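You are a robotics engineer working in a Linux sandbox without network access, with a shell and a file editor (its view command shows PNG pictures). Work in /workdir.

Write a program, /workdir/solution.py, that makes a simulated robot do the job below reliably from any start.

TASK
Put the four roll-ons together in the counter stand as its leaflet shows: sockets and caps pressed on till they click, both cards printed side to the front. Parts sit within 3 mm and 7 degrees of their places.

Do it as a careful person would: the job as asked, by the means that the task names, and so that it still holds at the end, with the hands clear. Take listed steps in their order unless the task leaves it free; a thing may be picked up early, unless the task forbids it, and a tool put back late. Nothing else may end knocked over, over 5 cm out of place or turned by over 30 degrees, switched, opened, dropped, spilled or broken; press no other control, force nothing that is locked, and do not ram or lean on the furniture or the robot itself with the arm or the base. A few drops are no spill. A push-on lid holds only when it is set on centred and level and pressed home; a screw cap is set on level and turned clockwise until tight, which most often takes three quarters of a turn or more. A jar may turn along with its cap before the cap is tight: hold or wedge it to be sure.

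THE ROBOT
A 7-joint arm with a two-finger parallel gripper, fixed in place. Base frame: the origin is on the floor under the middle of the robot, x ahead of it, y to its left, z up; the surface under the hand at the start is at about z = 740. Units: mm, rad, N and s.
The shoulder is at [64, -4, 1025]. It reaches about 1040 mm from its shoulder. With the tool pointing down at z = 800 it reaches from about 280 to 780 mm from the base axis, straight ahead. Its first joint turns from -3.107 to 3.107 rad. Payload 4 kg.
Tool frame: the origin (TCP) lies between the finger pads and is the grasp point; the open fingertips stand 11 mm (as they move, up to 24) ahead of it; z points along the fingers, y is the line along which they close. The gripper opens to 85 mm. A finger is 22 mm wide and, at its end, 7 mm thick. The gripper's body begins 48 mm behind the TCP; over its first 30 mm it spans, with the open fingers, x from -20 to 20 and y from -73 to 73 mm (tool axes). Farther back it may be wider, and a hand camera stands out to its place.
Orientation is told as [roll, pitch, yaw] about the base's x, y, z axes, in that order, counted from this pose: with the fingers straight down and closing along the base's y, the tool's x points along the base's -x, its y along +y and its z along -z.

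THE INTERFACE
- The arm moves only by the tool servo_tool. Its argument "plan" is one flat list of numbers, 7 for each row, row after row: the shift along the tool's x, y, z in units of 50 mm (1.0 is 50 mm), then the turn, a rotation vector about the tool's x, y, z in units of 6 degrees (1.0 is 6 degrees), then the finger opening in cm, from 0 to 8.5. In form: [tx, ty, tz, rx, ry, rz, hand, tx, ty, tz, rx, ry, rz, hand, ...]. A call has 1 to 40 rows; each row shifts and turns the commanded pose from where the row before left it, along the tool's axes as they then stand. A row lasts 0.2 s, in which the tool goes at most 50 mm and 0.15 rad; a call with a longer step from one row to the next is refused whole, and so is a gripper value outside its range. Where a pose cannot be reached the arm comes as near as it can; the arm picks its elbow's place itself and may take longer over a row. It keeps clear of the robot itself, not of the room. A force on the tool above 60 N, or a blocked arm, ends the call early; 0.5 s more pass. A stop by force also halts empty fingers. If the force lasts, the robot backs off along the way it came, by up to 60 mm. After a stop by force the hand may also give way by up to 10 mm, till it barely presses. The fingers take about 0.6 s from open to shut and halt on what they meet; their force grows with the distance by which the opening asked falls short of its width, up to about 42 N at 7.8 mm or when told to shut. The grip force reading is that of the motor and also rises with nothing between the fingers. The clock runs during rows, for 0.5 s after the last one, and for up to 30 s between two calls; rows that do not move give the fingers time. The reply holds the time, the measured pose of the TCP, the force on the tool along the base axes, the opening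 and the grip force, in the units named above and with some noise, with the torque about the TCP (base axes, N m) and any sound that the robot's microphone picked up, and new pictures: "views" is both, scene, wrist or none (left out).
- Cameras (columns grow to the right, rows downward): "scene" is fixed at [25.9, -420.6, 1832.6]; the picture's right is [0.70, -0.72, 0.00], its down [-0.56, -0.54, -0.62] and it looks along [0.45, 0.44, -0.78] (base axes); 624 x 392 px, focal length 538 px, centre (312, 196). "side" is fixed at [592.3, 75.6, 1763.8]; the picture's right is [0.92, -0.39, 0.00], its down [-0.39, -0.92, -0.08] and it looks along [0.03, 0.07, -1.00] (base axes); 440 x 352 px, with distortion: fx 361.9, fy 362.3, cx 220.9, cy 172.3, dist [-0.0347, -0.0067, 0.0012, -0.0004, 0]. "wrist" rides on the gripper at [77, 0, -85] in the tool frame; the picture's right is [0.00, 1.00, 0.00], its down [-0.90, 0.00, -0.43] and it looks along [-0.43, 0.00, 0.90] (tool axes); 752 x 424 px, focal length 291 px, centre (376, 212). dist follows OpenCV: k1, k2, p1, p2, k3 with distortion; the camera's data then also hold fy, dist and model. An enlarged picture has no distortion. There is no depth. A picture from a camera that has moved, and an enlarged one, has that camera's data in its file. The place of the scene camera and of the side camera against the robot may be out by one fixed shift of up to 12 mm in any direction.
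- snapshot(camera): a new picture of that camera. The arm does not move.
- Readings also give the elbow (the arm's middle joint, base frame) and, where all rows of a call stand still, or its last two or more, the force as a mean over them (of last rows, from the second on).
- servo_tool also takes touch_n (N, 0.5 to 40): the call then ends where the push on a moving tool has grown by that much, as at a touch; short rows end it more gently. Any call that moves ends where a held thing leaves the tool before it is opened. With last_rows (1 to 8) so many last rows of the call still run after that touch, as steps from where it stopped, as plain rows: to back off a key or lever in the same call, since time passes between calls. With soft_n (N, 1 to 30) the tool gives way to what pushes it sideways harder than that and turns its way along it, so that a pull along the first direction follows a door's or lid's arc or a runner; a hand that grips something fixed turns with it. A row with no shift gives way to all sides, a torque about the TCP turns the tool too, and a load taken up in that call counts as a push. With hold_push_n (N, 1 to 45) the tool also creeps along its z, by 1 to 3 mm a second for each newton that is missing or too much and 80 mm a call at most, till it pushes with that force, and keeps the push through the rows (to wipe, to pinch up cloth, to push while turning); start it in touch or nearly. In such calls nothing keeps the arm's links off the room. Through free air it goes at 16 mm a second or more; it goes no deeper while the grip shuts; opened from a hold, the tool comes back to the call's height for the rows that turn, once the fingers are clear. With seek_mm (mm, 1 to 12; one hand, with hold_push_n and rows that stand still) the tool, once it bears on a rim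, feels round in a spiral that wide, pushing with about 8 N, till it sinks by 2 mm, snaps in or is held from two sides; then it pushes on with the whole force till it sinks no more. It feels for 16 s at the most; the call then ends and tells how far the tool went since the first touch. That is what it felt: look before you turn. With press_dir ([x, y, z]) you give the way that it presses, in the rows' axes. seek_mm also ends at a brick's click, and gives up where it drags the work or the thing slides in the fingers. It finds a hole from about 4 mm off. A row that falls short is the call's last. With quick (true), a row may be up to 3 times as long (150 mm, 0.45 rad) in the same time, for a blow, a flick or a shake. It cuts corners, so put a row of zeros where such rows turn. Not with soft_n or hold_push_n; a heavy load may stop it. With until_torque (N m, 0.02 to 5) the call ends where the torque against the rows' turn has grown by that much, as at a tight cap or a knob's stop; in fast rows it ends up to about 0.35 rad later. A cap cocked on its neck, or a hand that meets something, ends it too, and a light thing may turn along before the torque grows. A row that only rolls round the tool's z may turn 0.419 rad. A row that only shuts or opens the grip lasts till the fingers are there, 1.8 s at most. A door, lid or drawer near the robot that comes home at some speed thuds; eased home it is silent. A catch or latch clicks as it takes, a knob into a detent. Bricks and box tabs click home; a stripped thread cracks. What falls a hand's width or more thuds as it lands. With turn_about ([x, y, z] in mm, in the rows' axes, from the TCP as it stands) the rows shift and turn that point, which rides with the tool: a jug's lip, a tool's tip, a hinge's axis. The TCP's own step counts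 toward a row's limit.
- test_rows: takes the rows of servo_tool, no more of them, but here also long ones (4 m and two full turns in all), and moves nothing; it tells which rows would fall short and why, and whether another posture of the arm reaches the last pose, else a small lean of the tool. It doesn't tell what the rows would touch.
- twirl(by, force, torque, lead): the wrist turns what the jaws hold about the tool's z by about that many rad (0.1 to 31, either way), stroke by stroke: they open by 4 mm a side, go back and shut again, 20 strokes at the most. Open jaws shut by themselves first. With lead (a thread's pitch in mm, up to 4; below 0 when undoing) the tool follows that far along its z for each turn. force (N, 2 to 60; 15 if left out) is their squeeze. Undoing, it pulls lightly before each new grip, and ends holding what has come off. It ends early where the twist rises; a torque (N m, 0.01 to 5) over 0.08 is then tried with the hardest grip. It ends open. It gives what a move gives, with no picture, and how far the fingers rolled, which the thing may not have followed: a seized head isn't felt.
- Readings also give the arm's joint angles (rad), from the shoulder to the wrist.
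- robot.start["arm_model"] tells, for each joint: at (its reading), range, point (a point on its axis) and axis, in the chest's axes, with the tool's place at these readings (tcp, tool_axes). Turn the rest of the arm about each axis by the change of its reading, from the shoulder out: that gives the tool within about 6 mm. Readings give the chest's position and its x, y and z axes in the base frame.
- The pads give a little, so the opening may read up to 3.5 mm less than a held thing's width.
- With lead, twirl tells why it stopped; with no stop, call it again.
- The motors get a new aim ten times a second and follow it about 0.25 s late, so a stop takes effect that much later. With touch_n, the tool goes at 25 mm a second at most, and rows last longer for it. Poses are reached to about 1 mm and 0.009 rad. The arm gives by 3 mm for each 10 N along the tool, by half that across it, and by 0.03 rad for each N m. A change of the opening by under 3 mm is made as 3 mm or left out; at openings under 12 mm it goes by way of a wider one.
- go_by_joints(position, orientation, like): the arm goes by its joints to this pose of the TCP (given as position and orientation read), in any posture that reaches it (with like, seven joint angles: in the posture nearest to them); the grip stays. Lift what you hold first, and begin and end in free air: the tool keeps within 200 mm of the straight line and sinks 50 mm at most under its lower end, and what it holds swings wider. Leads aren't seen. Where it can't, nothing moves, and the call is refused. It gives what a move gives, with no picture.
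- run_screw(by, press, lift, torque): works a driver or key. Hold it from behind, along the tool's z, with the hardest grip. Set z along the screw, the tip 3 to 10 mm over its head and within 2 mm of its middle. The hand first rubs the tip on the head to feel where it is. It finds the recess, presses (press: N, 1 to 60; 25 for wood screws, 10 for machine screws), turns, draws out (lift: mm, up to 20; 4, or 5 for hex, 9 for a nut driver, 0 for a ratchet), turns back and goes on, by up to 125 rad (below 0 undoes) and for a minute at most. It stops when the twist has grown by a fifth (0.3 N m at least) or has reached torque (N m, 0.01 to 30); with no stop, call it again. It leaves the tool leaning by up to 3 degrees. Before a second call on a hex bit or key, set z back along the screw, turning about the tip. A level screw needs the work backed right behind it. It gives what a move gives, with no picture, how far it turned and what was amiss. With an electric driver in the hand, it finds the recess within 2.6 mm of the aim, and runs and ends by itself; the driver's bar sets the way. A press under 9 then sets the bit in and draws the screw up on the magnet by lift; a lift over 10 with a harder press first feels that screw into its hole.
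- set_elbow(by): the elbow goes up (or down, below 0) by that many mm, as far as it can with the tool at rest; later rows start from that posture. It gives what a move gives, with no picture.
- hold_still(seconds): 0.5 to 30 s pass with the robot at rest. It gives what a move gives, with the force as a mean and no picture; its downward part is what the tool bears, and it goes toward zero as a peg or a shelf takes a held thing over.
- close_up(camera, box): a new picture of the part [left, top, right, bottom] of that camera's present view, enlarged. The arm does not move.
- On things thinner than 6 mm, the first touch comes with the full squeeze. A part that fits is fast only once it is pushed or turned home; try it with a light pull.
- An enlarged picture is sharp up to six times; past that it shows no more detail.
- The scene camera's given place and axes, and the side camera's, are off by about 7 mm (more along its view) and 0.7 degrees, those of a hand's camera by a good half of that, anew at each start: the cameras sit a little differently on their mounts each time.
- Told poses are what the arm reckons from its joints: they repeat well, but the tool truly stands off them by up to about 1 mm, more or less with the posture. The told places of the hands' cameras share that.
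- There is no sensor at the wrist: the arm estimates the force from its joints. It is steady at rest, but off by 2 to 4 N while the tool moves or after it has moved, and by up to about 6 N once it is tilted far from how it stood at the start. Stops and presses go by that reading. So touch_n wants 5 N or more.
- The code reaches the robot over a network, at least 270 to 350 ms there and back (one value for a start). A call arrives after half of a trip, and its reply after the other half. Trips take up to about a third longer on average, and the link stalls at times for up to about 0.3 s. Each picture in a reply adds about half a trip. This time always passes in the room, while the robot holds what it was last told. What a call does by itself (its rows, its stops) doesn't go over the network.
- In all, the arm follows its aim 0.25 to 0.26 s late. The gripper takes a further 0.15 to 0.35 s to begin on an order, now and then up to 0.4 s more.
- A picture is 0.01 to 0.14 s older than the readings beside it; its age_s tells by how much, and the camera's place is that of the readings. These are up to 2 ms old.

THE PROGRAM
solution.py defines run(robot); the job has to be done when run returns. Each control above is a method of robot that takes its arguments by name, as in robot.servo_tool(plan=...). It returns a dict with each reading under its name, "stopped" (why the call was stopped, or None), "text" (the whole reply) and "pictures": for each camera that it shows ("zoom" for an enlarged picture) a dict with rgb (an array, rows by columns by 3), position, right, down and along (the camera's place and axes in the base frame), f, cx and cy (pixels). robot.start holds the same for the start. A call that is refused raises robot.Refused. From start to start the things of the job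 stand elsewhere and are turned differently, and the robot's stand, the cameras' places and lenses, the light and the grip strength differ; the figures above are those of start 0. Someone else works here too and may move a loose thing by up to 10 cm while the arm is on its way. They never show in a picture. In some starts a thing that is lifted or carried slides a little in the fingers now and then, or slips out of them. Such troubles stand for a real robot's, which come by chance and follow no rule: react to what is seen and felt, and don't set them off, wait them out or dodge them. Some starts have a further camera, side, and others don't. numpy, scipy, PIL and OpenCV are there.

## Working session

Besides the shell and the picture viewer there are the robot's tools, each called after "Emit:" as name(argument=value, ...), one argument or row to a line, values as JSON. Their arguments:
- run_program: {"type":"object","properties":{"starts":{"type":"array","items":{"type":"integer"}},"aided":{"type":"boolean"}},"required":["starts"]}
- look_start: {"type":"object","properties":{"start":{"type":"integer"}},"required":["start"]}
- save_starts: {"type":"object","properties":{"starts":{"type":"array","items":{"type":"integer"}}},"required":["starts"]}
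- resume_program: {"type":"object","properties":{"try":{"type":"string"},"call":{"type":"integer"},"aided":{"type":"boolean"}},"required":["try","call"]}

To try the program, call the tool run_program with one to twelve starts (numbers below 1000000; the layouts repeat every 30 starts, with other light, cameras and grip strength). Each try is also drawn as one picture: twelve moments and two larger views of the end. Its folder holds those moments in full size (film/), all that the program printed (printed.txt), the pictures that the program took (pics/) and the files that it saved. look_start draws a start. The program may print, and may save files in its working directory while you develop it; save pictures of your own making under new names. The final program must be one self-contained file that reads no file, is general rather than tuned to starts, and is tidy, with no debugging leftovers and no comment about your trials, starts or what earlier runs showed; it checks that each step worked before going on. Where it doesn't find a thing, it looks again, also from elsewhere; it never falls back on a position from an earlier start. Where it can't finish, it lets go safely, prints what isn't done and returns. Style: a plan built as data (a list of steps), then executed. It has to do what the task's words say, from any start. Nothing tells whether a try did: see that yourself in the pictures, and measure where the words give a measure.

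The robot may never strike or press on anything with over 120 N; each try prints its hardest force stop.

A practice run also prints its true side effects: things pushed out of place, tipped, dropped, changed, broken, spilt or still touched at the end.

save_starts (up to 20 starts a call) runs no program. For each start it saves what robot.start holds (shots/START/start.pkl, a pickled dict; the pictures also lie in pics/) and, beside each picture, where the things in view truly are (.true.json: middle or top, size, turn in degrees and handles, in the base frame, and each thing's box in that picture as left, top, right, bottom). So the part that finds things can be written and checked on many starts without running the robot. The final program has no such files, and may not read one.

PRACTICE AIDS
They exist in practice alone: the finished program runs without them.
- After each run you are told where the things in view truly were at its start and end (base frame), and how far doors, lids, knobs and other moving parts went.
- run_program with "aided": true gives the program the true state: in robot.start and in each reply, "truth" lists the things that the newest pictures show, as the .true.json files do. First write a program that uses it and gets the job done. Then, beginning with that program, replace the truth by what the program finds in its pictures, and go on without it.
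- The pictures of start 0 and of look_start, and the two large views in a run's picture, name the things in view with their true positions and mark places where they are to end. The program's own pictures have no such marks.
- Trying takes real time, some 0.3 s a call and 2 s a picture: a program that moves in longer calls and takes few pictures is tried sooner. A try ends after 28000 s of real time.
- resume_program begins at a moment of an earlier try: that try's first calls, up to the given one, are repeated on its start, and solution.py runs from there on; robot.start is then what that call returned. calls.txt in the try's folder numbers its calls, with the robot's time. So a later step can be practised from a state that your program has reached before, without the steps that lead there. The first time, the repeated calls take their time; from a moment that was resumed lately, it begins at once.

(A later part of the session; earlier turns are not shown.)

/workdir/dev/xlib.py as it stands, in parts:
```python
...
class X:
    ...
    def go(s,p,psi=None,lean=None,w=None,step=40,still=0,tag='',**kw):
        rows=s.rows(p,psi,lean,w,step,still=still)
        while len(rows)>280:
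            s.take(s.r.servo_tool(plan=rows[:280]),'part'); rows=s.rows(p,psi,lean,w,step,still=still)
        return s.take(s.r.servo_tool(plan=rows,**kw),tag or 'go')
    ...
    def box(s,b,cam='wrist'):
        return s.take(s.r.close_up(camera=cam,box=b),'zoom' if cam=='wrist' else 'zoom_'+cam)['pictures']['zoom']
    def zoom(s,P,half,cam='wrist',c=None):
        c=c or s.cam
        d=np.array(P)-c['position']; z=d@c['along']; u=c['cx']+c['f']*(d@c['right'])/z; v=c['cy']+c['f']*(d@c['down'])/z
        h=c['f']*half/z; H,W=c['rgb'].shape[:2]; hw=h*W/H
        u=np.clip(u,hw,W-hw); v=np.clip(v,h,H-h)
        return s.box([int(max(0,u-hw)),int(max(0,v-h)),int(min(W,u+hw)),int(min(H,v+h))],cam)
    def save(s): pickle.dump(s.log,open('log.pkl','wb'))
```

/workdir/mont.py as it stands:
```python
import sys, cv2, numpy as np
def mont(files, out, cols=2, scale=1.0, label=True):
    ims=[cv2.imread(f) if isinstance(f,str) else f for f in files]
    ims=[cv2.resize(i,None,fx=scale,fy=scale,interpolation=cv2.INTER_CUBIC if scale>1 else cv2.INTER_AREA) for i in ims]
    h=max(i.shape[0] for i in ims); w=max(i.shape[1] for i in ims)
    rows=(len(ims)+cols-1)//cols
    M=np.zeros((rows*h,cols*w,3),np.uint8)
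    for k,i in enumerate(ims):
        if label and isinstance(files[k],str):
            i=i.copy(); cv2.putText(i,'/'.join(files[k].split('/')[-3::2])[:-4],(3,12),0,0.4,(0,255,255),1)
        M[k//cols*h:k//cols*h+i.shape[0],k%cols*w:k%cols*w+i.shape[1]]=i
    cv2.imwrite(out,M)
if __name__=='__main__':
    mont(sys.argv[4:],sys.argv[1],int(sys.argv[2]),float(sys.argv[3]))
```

```bash
cd /workdir; head -14 runs/005_start0/printed.txt | cut -c1-170; cat > dev/util.py <<'E'
import pickle, numpy as np, cv2, sys
sys.path.insert(0,'/workdir')
from mont import mont
def pics(run):
    out={}
    for i,(tag,r,p,R) in enumerate(pickle.load(open(f'/workdir/runs/{run}/log.pkl','rb'))):
        for k,c in r.get('pictures',{}).items():
            if i==0 and k!='wrist': continue
            out[i]=dict(c,tag=tag,tp=p,tR=R)
    return out
def bgr(c): return np.ascontiguousarray(c['rgb'][...,::-1])
E
python3 - <<'E'
import sys; sys.path.insert(0,'dev')
from util import *
P=pics('005_start0'); print({k:(v['tag'],v['f']) for k,v in P.items()})
mont([bgr(P[k]) for k in (23,24,25,29,58,62)],'v/a.png',2,1)
for k in (21,27,31,34,39):
    c=P[k]; R=c['tR']; print(R.T@(c['position']-c['tp']),R.T@c['right'],R.T@c['along'])
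E
```

```text
0 start 0.0 [337.8, 293.0, 1050.7] 0.0 [-0.17  0.  ] F [0.0, 0.0, 0.0] w 85.3 0.0 None [0.75, 0.24, -0.08, 1.57, 0.02, 1.34, 2.32] 
1 go 3.3 [560.6, 120.1, 1050.0] -90.01 [-0.29 -0.11] F [0.8, 1.4, 0.7] w 85.3 0.0 None [0.43, 0.51, 0.35, 1.18, -0.17, 1.48, 1.46] 
3 go 5.8 [615.5, 120.0, 880.4] -89.9 [ 0.17 -0.11] F [0.4, 0.6, 1.0] w 85.3 0.2 None [0.37, 0.76, 0.3, 1.3, -0.23, 1.12, 1.52] 
4 rel[0, 0, 0] 6.9 [615.7, 120.2, 880.2] -89.9 [ 0.29 -0.11] F [0.0, 0.3, 0.6] w 85.3 0.0 None [0.37, 0.76, 0.3, 1.3, -0.23, 1.11, 1.52] {'mean force': [-0.01, 0.39, 0.65
5 rel[0, 0, 0] 8.0 [615.8, 120.3, 880.2] -89.9 [ 0.29 -0.11] F [0.0, 0.3, 0.7] w 85.3 0.0 None [0.37, 0.76, 0.3, 1.3, -0.23, 1.11, 1.52] {'mean force': [0.0, 0.38, 0.65]}
6 rel[0, 0, 0] 9.2 [615.8, 120.2, 880.2] -89.9 [ 0.29 -0.11] F [0.0, 0.4, 0.6] w 85.3 0.0 None [0.37, 0.76, 0.3, 1.3, -0.23, 1.11, 1.52] {'mean force': [-0.03, 0.37, 0.66
7 go 10.3 [615.0, 119.8, 880.1] -89.9 [-0.12  0.23] F [0.5, -0.3, 0.9] w 85.3 0.1 None [0.37, 0.76, 0.3, 1.3, -0.23, 1.12, 1.53] 
8 go 11.3 [614.3, 119.9, 880.3] -90.3 [ 0.17 -0.12] F [0.5, -0.1, 0.7] w 85.3 0.0 None [0.37, 0.76, 0.3, 1.3, -0.23, 1.11, 1.52] 
9 go 12.4 [615.7, 120.1, 880.5] -89.78 [0.11 0.  ] F [0.5, -0.2, 0.5] w 85.3 0.1 None [0.37, 0.76, 0.3, 1.3, -0.23, 1.12, 1.53] 
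10 rel[0.3, 0, 0] 13.5 [615.6, 120.2, 880.5] -89.67 [0.11 0.  ] F [0.6, 0.1, 0.4] w 85.3 0.0 None [0.37, 0.76, 0.3, 1.3, -0.23, 1.12, 1.53] 
11 rel[0.3, 0, 0] 14.6 [615.6, 120.2, 880.5] -89.67 [0.11 0.  ] F [0.5, -0.1, 0.4] w 85.3 0.0 None [0.37, 0.76, 0.3, 1.3, -0.23, 1.12, 1.53] 
12 rel[0.3, 0, 0] 15.7 [616.0, 120.4, 879.6] -89.67 [0.11 0.  ] F [0.5, -0.2, 1.1] w 85.3 0.1 None [0.37, 0.76, 0.3, 1.3, -0.23, 1.12, 1.53] 
13 rel[-0.5, 0, 0] 16.8 [616.0, 120.4, 879.7] -89.67 [0.11 0.  ] F [0.6, -0.2, 1.1] w 85.3 0.0 None [0.37, 0.76, 0.3, 1.3, -0.23, 1.12, 1.53] 
14 rel[-0.5, 0, 0] 17.9 [616.0, 120.4, 879.7] -89.67 [0.11 0.  ] F [0.5, -0.1, 1.2] w 85.3 0.1 None [0.37, 0.76, 0.3, 1.3, -0.23, 1.12, 1.53] 
{0: ('start', 291.3), 2: ('snap', 291.3), 21: ('snap', 291.3), 22: ('zoom', 469.1), 23: ('zoom', 1123.0), 24: ('zoom', 1123.0), 25: ('zoom_scene', 1931.2), 27: ('snap', 291.3), 28: ('zoom', 585.4), 29: ('zoom_scene', 1931.2), 31: ('snap', 291.3), 32: ('zoom', 467.1), 34: ('snap', 291.3), 35: ('zoom', 573.5), 36: ('zoom', 1525.1), 37: ('zoom', 1436.4), 39: ('snap', 291.3), 40: ('zoom', 680.4), 41: ('zoom', 1171.6), 43: ('snap', 291.3), 44: ('zoom', 633.2), 46: ('snap', 291.3), 47: ('zoom', 2573.5), 48: ('zoom', 1296.4), 49: ('zoom', 1506.5), 50: ('zoom', 705.9), 53: ('snap', 291.3), 54: ('zoom', 3012.9), 55: ('zoom', 1856.7), 56: ('zoom', 739.7), 58: ('snap', 291.3), 60: ('snap', 291.3), 62: ('snap', 291.3)}
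[ 77.1998624    0.58387441 -84.09833729] [-2.96386731e-04  1.00001948e+00  9.00074457e-04] [-0.43082232 -0.00100674  0.90240319]
[ 77.24715148  -0.69958542 -84.22967511] [ 3.90732639e-03  1.00000441e+00 -1.11702578e-04] [-0.43010621  0.00176891  0.90279682]
[ 76.7508406    0.8450775  -84.27012704] [-7.06077384e-04  1.00000288e+00  7.97885362e-04] [-0.43010946 -0.00096925  0.90281374]
[ 7.66881156e+01  7.22650095e-02 -8.39646217e+01] [-2.16118978e-04  1.00000224e+00 -9.64556077e-04] [-4.30200897e-01  6.79549987e-04  9.02794670e-01]
[ 76.80603861   0.87571375 -84.22502928] [-9.85972677e-04  9.99996893e-01 -7.75750715e-04] [-4.29022284e-01  1.99786488e-04  9.03318687e-01]
```

View /workdir/v/a.png

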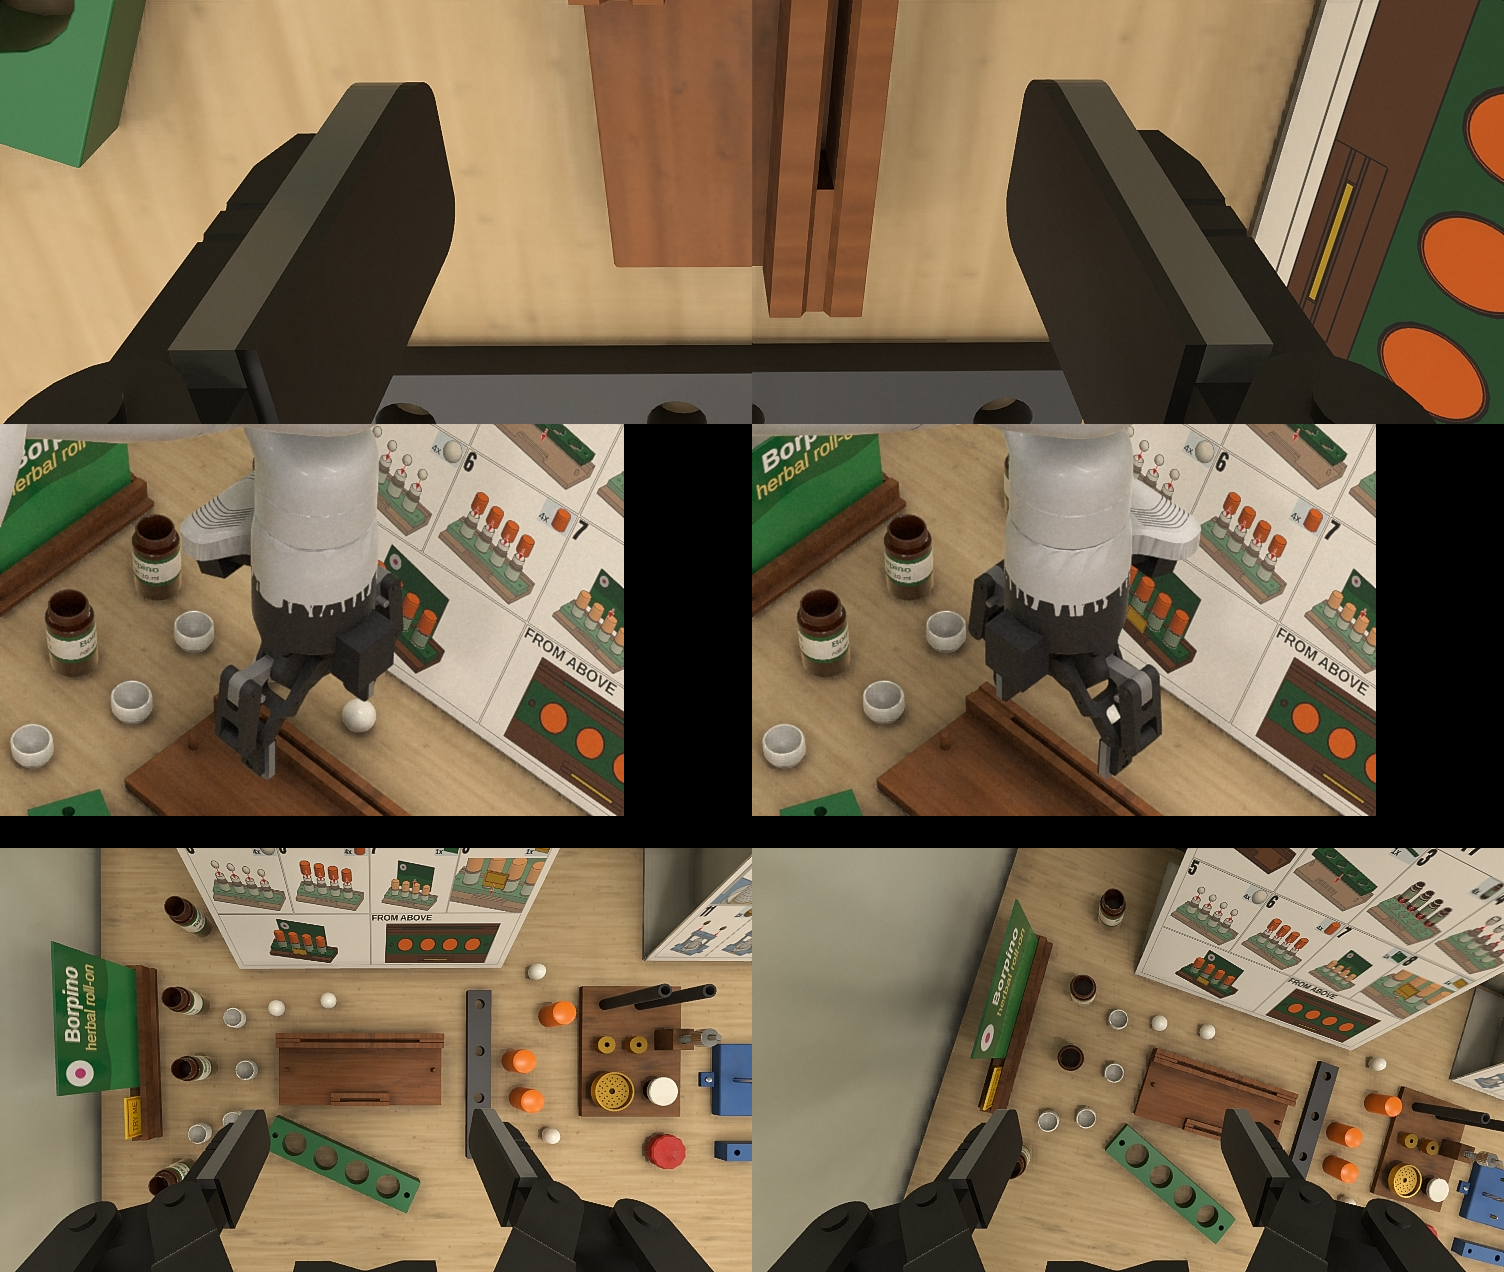

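```bash
cd /workdir; cat > dev/ba.py <<'E'
from util import *
from scipy.spatial.transform import Rotation as Rot
from scipy.optimize import least_squares
def axes(c):
    A=np.array([c['right'],c['down'],c['along']]); U,_,V=np.linalg.svd(A); return U@V
def corr(c,k):
    A=axes(c); return c['position']+A.T@k[:3], Rot.from_rotvec(k[3:6]*0.01).as_matrix().T@A
def rays(c,uv,k):
    C,A=corr(c,k); d=np.c_[(uv[:,0]+.5-c['cx'])/c['f'],(uv[:,1]+.5-c['cy'])/c['f'],np.ones(len(uv))]@A
    return C,d
def back(c,uv,z,k):
    C,d=rays(c,np.atleast_2d(uv).astype(float),k); return C+d*((z-C[2])/d[:,2])[:,None]
def proj(c,P,k):
    C,A=corr(c,k); q=(P-C)@A.T; return np.c_[c['cx']-.5+c['f']*q[:,0]/q[:,2],c['cy']-.5+c['f']*q[:,1]/q[:,2]],q[:,2]
def ortho(c,k,z,x0,x1,y0,y1,s):
    Y,X=np.meshgrid(np.arange(y1,y0,-s),np.arange(x1,x0,-s)); uv,dep=proj(c,np.c_[X.ravel(),Y.ravel(),np.full(X.size,z)],k)
    uv[dep<=0]=-10
    uv=uv.reshape(*X.shape,2).astype(np.float32)
    return cv2.remap(bgr(c),uv[...,0],uv[...,1],cv2.INTER_CUBIC),uv
def calib(P,keys):
    k=np.zeros(6); sift=cv2.SIFT_create(contrastThreshold=0.006); F={}
    for i in keys:
        im,uv=ortho(P[i],k,740,280,900,-250,520,0.5)
        g=cv2.cvtColor(im,cv2.COLOR_BGR2GRAY)
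        kp,de=sift.detectAndCompute(g,cv2.erode((g>50).astype(np.uint8),np.ones((15,15))))
        pt=np.array([q.pt for q in kp],np.float32)-0.25
        F[i]=(pt,de,cv2.remap(uv,pt[None,:,0],pt[None,:,1],cv2.INTER_LINEAR)[0].astype(float))
    M=[]
    for a in keys:
        for b in keys:
            if b<=a: continue
            mask=(np.linalg.norm(F[a][0][:,None]-F[b][0][None],axis=2)<40).astype(np.uint8)
            ms=[m[0] for m in cv2.BFMatcher().knnMatch(F[a][1],F[b][1],2,mask=mask) if len(m)==2 and m[0].distance<0.6*m[1].distance and m[0].distance<200]
            if len(ms)>5: M.append((a,b,F[a][2][[m.queryIdx for m in ms]],F[b][2][[m.trainIdx for m in ms]]))
    def res(k): return np.concatenate([(back(P[a],ua,k[6],k)-back(P[b],ub,k[6],k))[:,:2].ravel() for a,b,ua,ub in M])
    k=np.r_[k,740]
    for s in (2,.7,.3): k=least_squares(res,k,loss='cauchy',f_scale=s).x
    for a,b,ua,ub in M:
        d=(back(P[a],ua,k[6],k)-back(P[b],ub,k[6],k))[:,:2]; g=np.linalg.norm(d,axis=1)<1.2
        if g.sum()>15: print(a,b,len(d),g.sum(),np.median(d[g],0).round(2),d[g].std(0).round(2))
    return k
if __name__=='__main__':
    P=pics('005_start0'); k=calib(P,[21,27,31,34,39,43,46,53,58,62]); print(k); np.save('/workdir/dev/k005.npy',k)
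E
cd dev; time python3 ba.py; python3 - <<'E'
import pickle,numpy as np
o=[]
for i in range(40):
    s=pickle.load(open(f'/workdir/shots/{i}/start.pkl','rb')); c=s['pictures']['wrist']
    from scipy.spatial.transform import Rotation as Rot
    R=Rot.from_euler('xyz',s['orientation']).as_matrix()@np.diag([-1.,1,-1])
    o.append(np.r_[R.T@(c['position']-s['position']),R.T@c['along'],R.T@c['right'],s['arm_model']['point'][0],np.array(s['arm_model']['tcp'])+s['chest position']-s['position']])
o=np.array(o); np.set_printoptions(suppress=True,precision=4); print(o.mean(0),o.std(0))
E
```

```text
21 27 180 58 [-0.24 -0.19] [0.28 0.45]
21 31 121 47 [-0.08 -0.03] [0.24 0.43]
21 43 113 42 [0.16 0.43] [0.19 0.39]
21 58 186 107 [ 0.04 -0.12] [0.25 0.49]
21 62 85 43 [-0.03 -0.18] [0.27 0.6 ]
27 31 166 78 [ 0.25 -0.2 ] [0.23 0.44]
27 39 88 19 [ 0.09 -0.25] [0.35 0.52]
27 43 197 71 [0.35 0.52] [0.28 0.57]
27 58 193 108 [0.32 0.  ] [0.21 0.45]
27 62 118 68 [ 0.25 -0.15] [0.29 0.52]
31 39 106 17 [ 0.32 -0.52] [0.41 0.51]
31 43 143 52 [0.08 0.72] [0.25 0.41]
31 53 67 24 [0.11 0.27] [0.34 0.45]
31 58 146 100 [0.09 0.21] [0.31 0.39]
31 62 104 61 [-0.02  0.04] [0.23 0.55]
34 43 117 34 [0.17 0.11] [0.61 0.51]
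34 46 59 17 [ 0.   -0.74] [0.23 0.25]
34 53 123 36 [ 0.34 -0.68] [0.24 0.51]
34 58 166 34 [ 0.03 -0.86] [0.39 0.5 ]
34 62 125 26 [-0.02 -0.75] [0.19 0.47]
39 58 116 40 [0.08 0.52] [0.39 0.46]
39 62 71 18 [0.16 0.27] [0.41 0.49]
43 58 177 98 [-0.06 -0.63] [0.21 0.34]
43 62 80 28 [-0.04 -0.69] [0.28 0.48]
46 53 66 23 [0.33 0.45] [0.17 0.53]
53 58 93 39 [ 0.   -0.14] [0.33 0.54]
53 62 189 72 [ 0.24 -0.4 ] [0.4  0.48]
58 62 331 179 [-0.09 -0.19] [0.26 0.52]
[ 2.03675524e+00  2.04099971e-01 -2.15127916e+00 -1.87801357e-01
  5.40836237e-01  3.95602181e-01  7.38324676e+02]
[  76.898     0.0359  -84.1169   -0.4303   -0.0001    0.9027    0.0001
    1.        0.0001   60.        0.     -128.4       0.035    -0.12
   -0.0025] [0.3007 0.2773 0.1694 0.0009 0.0009 0.0004 0.0009 0.     0.0009 0.
 0.     0.     0.1476 0.1847 0.1604]
real	1m21.943s
user	1m13.213s
sys	0m15.310s
```

```bash
cd /workdir/dev; python3 - <<'E'
from util import *
P=pics('005_start0')
mont([bgr(P[k]) for k in (36,37,41,47,48,49,56,54)],'../v/a.png',2,1)
E
```

```text
(no output)
```

View /workdir/v/a.png

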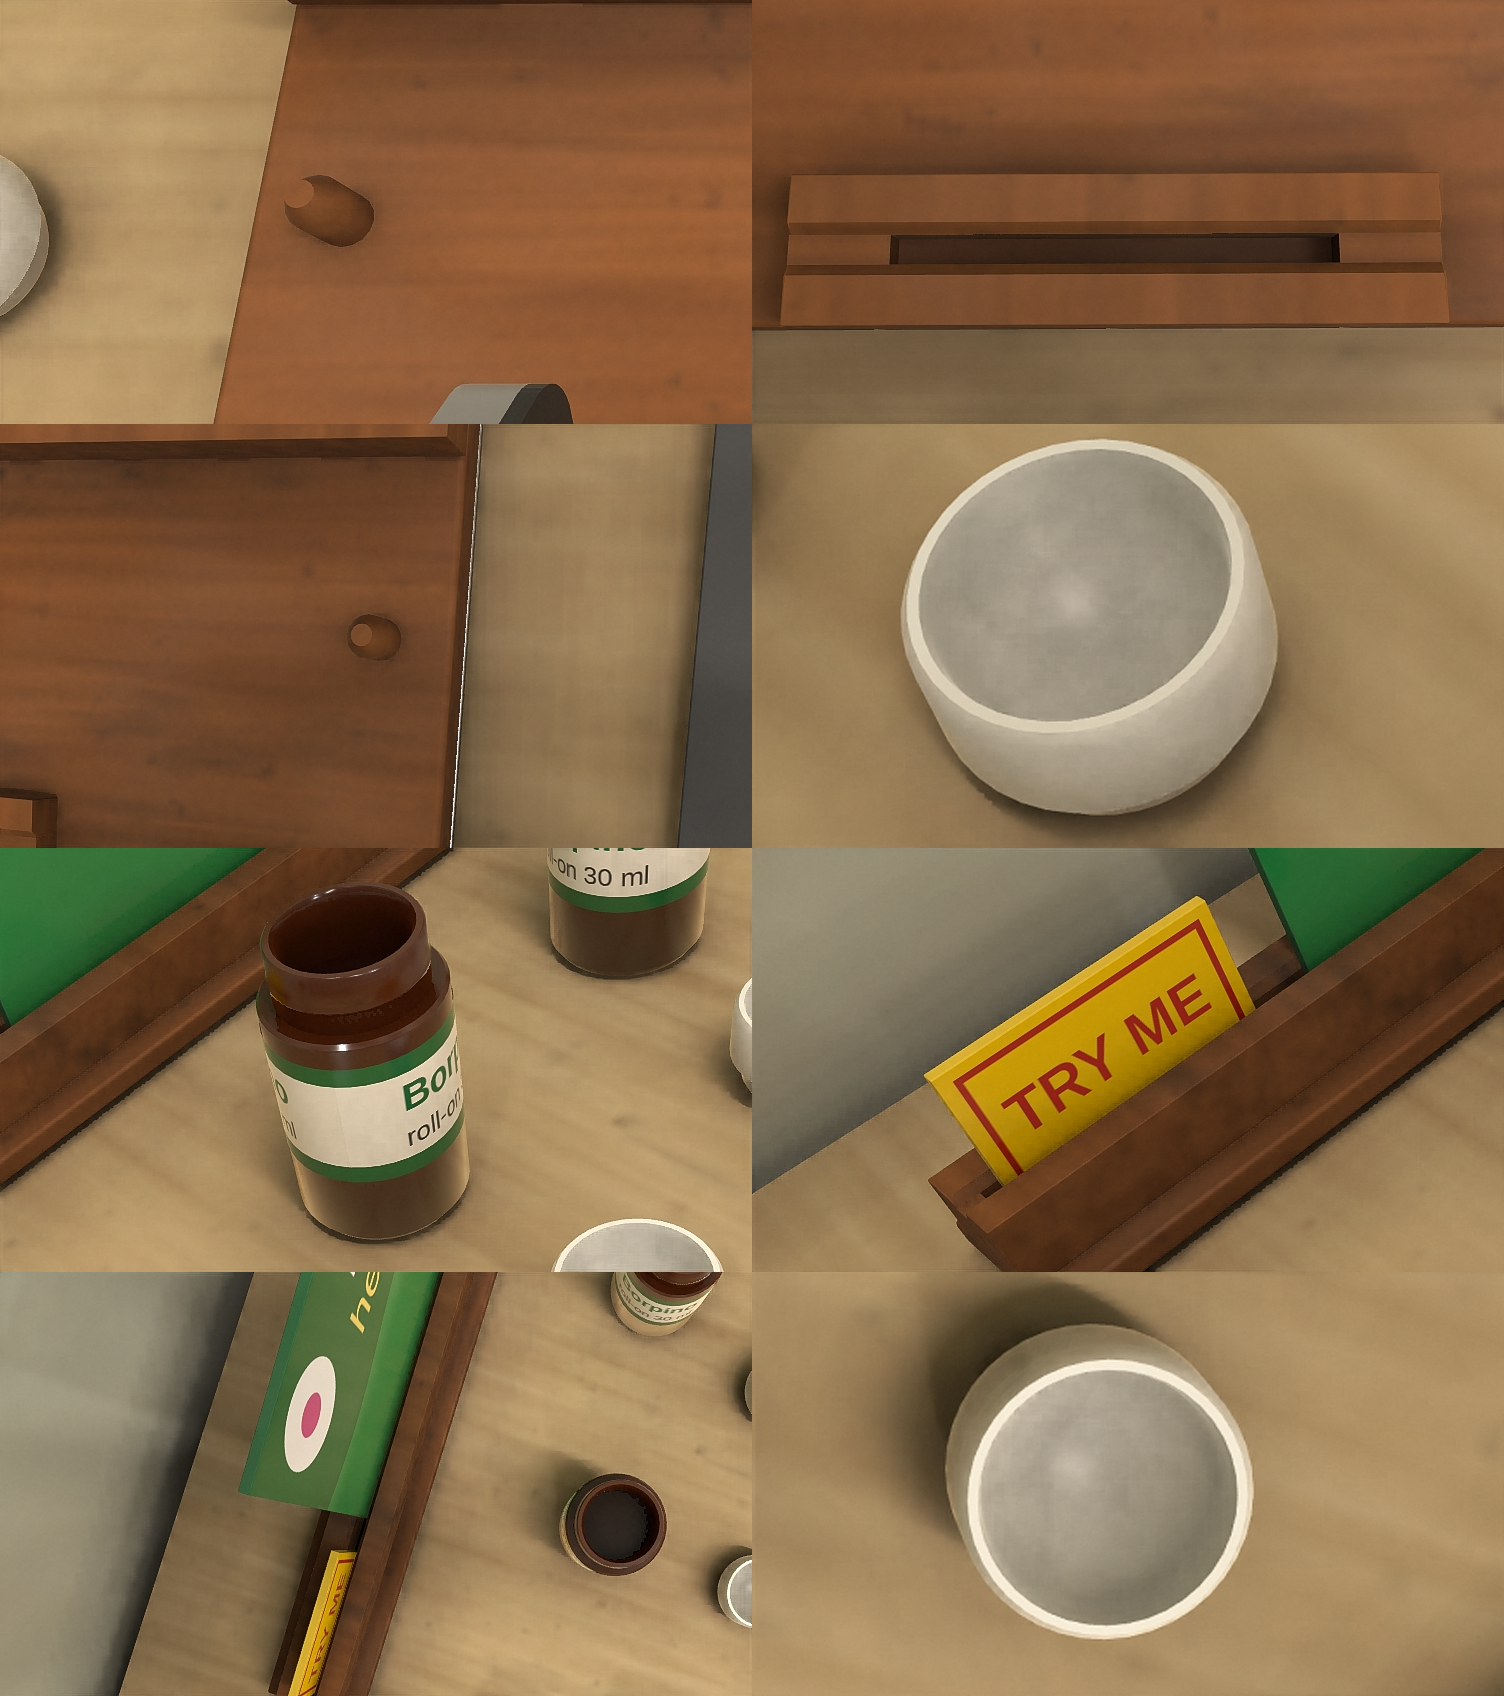

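```bash
cd /workdir/dev; cat > tomo.py <<'E'
from ba import *
P=pics('005_start0'); k=np.load('k005.npy')
def section(keys,o,a,b,t,ar,br,tr,s=0.1,gain=6):
    A,B=np.meshgrid(np.arange(*ar,s),np.arange(br[1],br[0],-s)); out=np.zeros(A.shape+(3,))
    cols=[(1,0,0),(0,1,0),(0,0,1),(.7,.7,0),(0,.7,.7),(.7,0,.7)]
    for i,col in zip(keys,cols):
        im=cv2.GaussianBlur(P[i]['rgb'].astype(np.float32),(0,0),.6); acc=0
        for tt in np.linspace(*tr,9):
            X=np.array(o)+A[...,None]*a+B[...,None]*b+tt*np.array(t)
            uv=proj(P[i],X.reshape(-1,3),k)[0].reshape(*A.shape,2).astype(np.float32)
            acc=acc+cv2.remap(im,uv[...,0],uv[...,1],cv2.INTER_CUBIC)/9
        g=np.sqrt((np.gradient(acc,axis=0)**2+np.gradient(acc,axis=1)**2).sum(2))
        out+=np.minimum(1,g/gain)[...,None]*np.array(col)*.8
    out=(np.clip(out,0,1)*255).astype(np.uint8)
    for v in np.arange(np.ceil(ar[0]/10)*10,ar[1],10):
        x=int((v-ar[0])/s); out[:,x]=out[:,x]//2+70; cv2.putText(out,'%d'%v,(x+2,12),0,.4,(255,255,255))
    for v in np.arange(np.ceil(br[0]/10)*10,br[1],10):
        y=int((br[1]-v)/s)-1; out[y]=out[y]//2+70; cv2.putText(out,'%d'%v,(2,y-2),0,.4,(255,255,255))
    return out
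if __name__=='__main__':
    o=[615,120,k[6]]; ex=np.array([1,0,0]); ey=np.array([0,1,0]); ez=np.array([0,0,1])
    a=section([22,28,35,40,43,37],o,ex,ez,ey,(-62,62),(-3,36),(-10,10))
    b=section([22,28,32,40,35],o,ey,ez,ex,(15,139),(-3,36),(-48,-46))
    c=section([22,28,32,40,35],o,ey,ez,ex,(15,139),(-3,36),(41,43))
    cv2.imwrite('../v/a.png',np.vstack([a,b,c]))
E
python3 tomo.py
```

```text
(no output)
```

View /workdir/v/a.png

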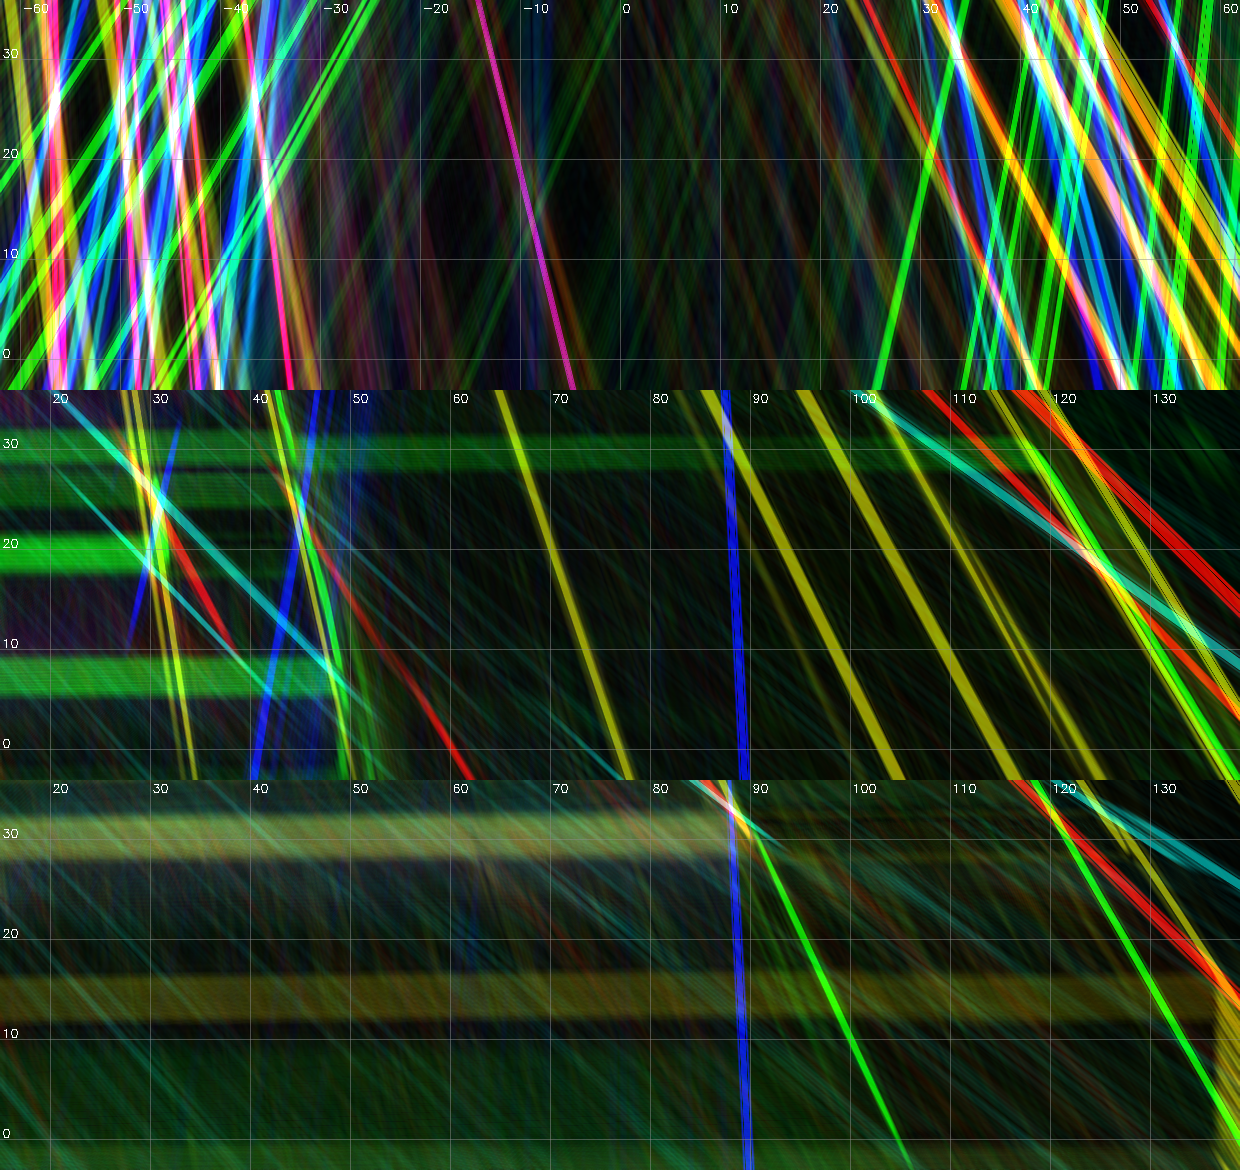

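```bash
cd /workdir
cat > dev/x3.py <<'E'
def run(robot):
    x=X(robot); x.quiet=1
    st=[t for t in robot.start['truth'] if 'stand' in t['name']][0]; sx,sy,_=st['centre']
    a=x.psi
    try:
        x.go([520,40,1070],-180,(25,0),still=2,views='wrist')
        for px,py in ((400,sy-270),(660,sy-270),(660,sy+230),(400,sy+230)):
            x.go([px,py,1050],-180,(25,0),still=2,views='wrist',tag='survey')
        x.cam=x.go([sx,sy,900],-90,(0,0),still=2,views='wrist',tag='cal')['pictures']['wrist']; x.zoom([sx,sy,756],115); x.box([150,225,600,424])
        x.cam=x.go([sx-50,sy,870],-180,(40,0),still=2,views='wrist',tag='cal')['pictures']['wrist']; x.zoom([sx,sy,756],85); x.box([150,225,600,424])
        x.cam=x.go([sx,sy,900],-270,(0,0),still=2,views='wrist',tag='cal')['pictures']['wrist']; x.zoom([sx,sy,756],115)
    finally: x.save()
E
cat dev/xlib.py dev/x3.py > solution.py
```

```text
(no output)
```

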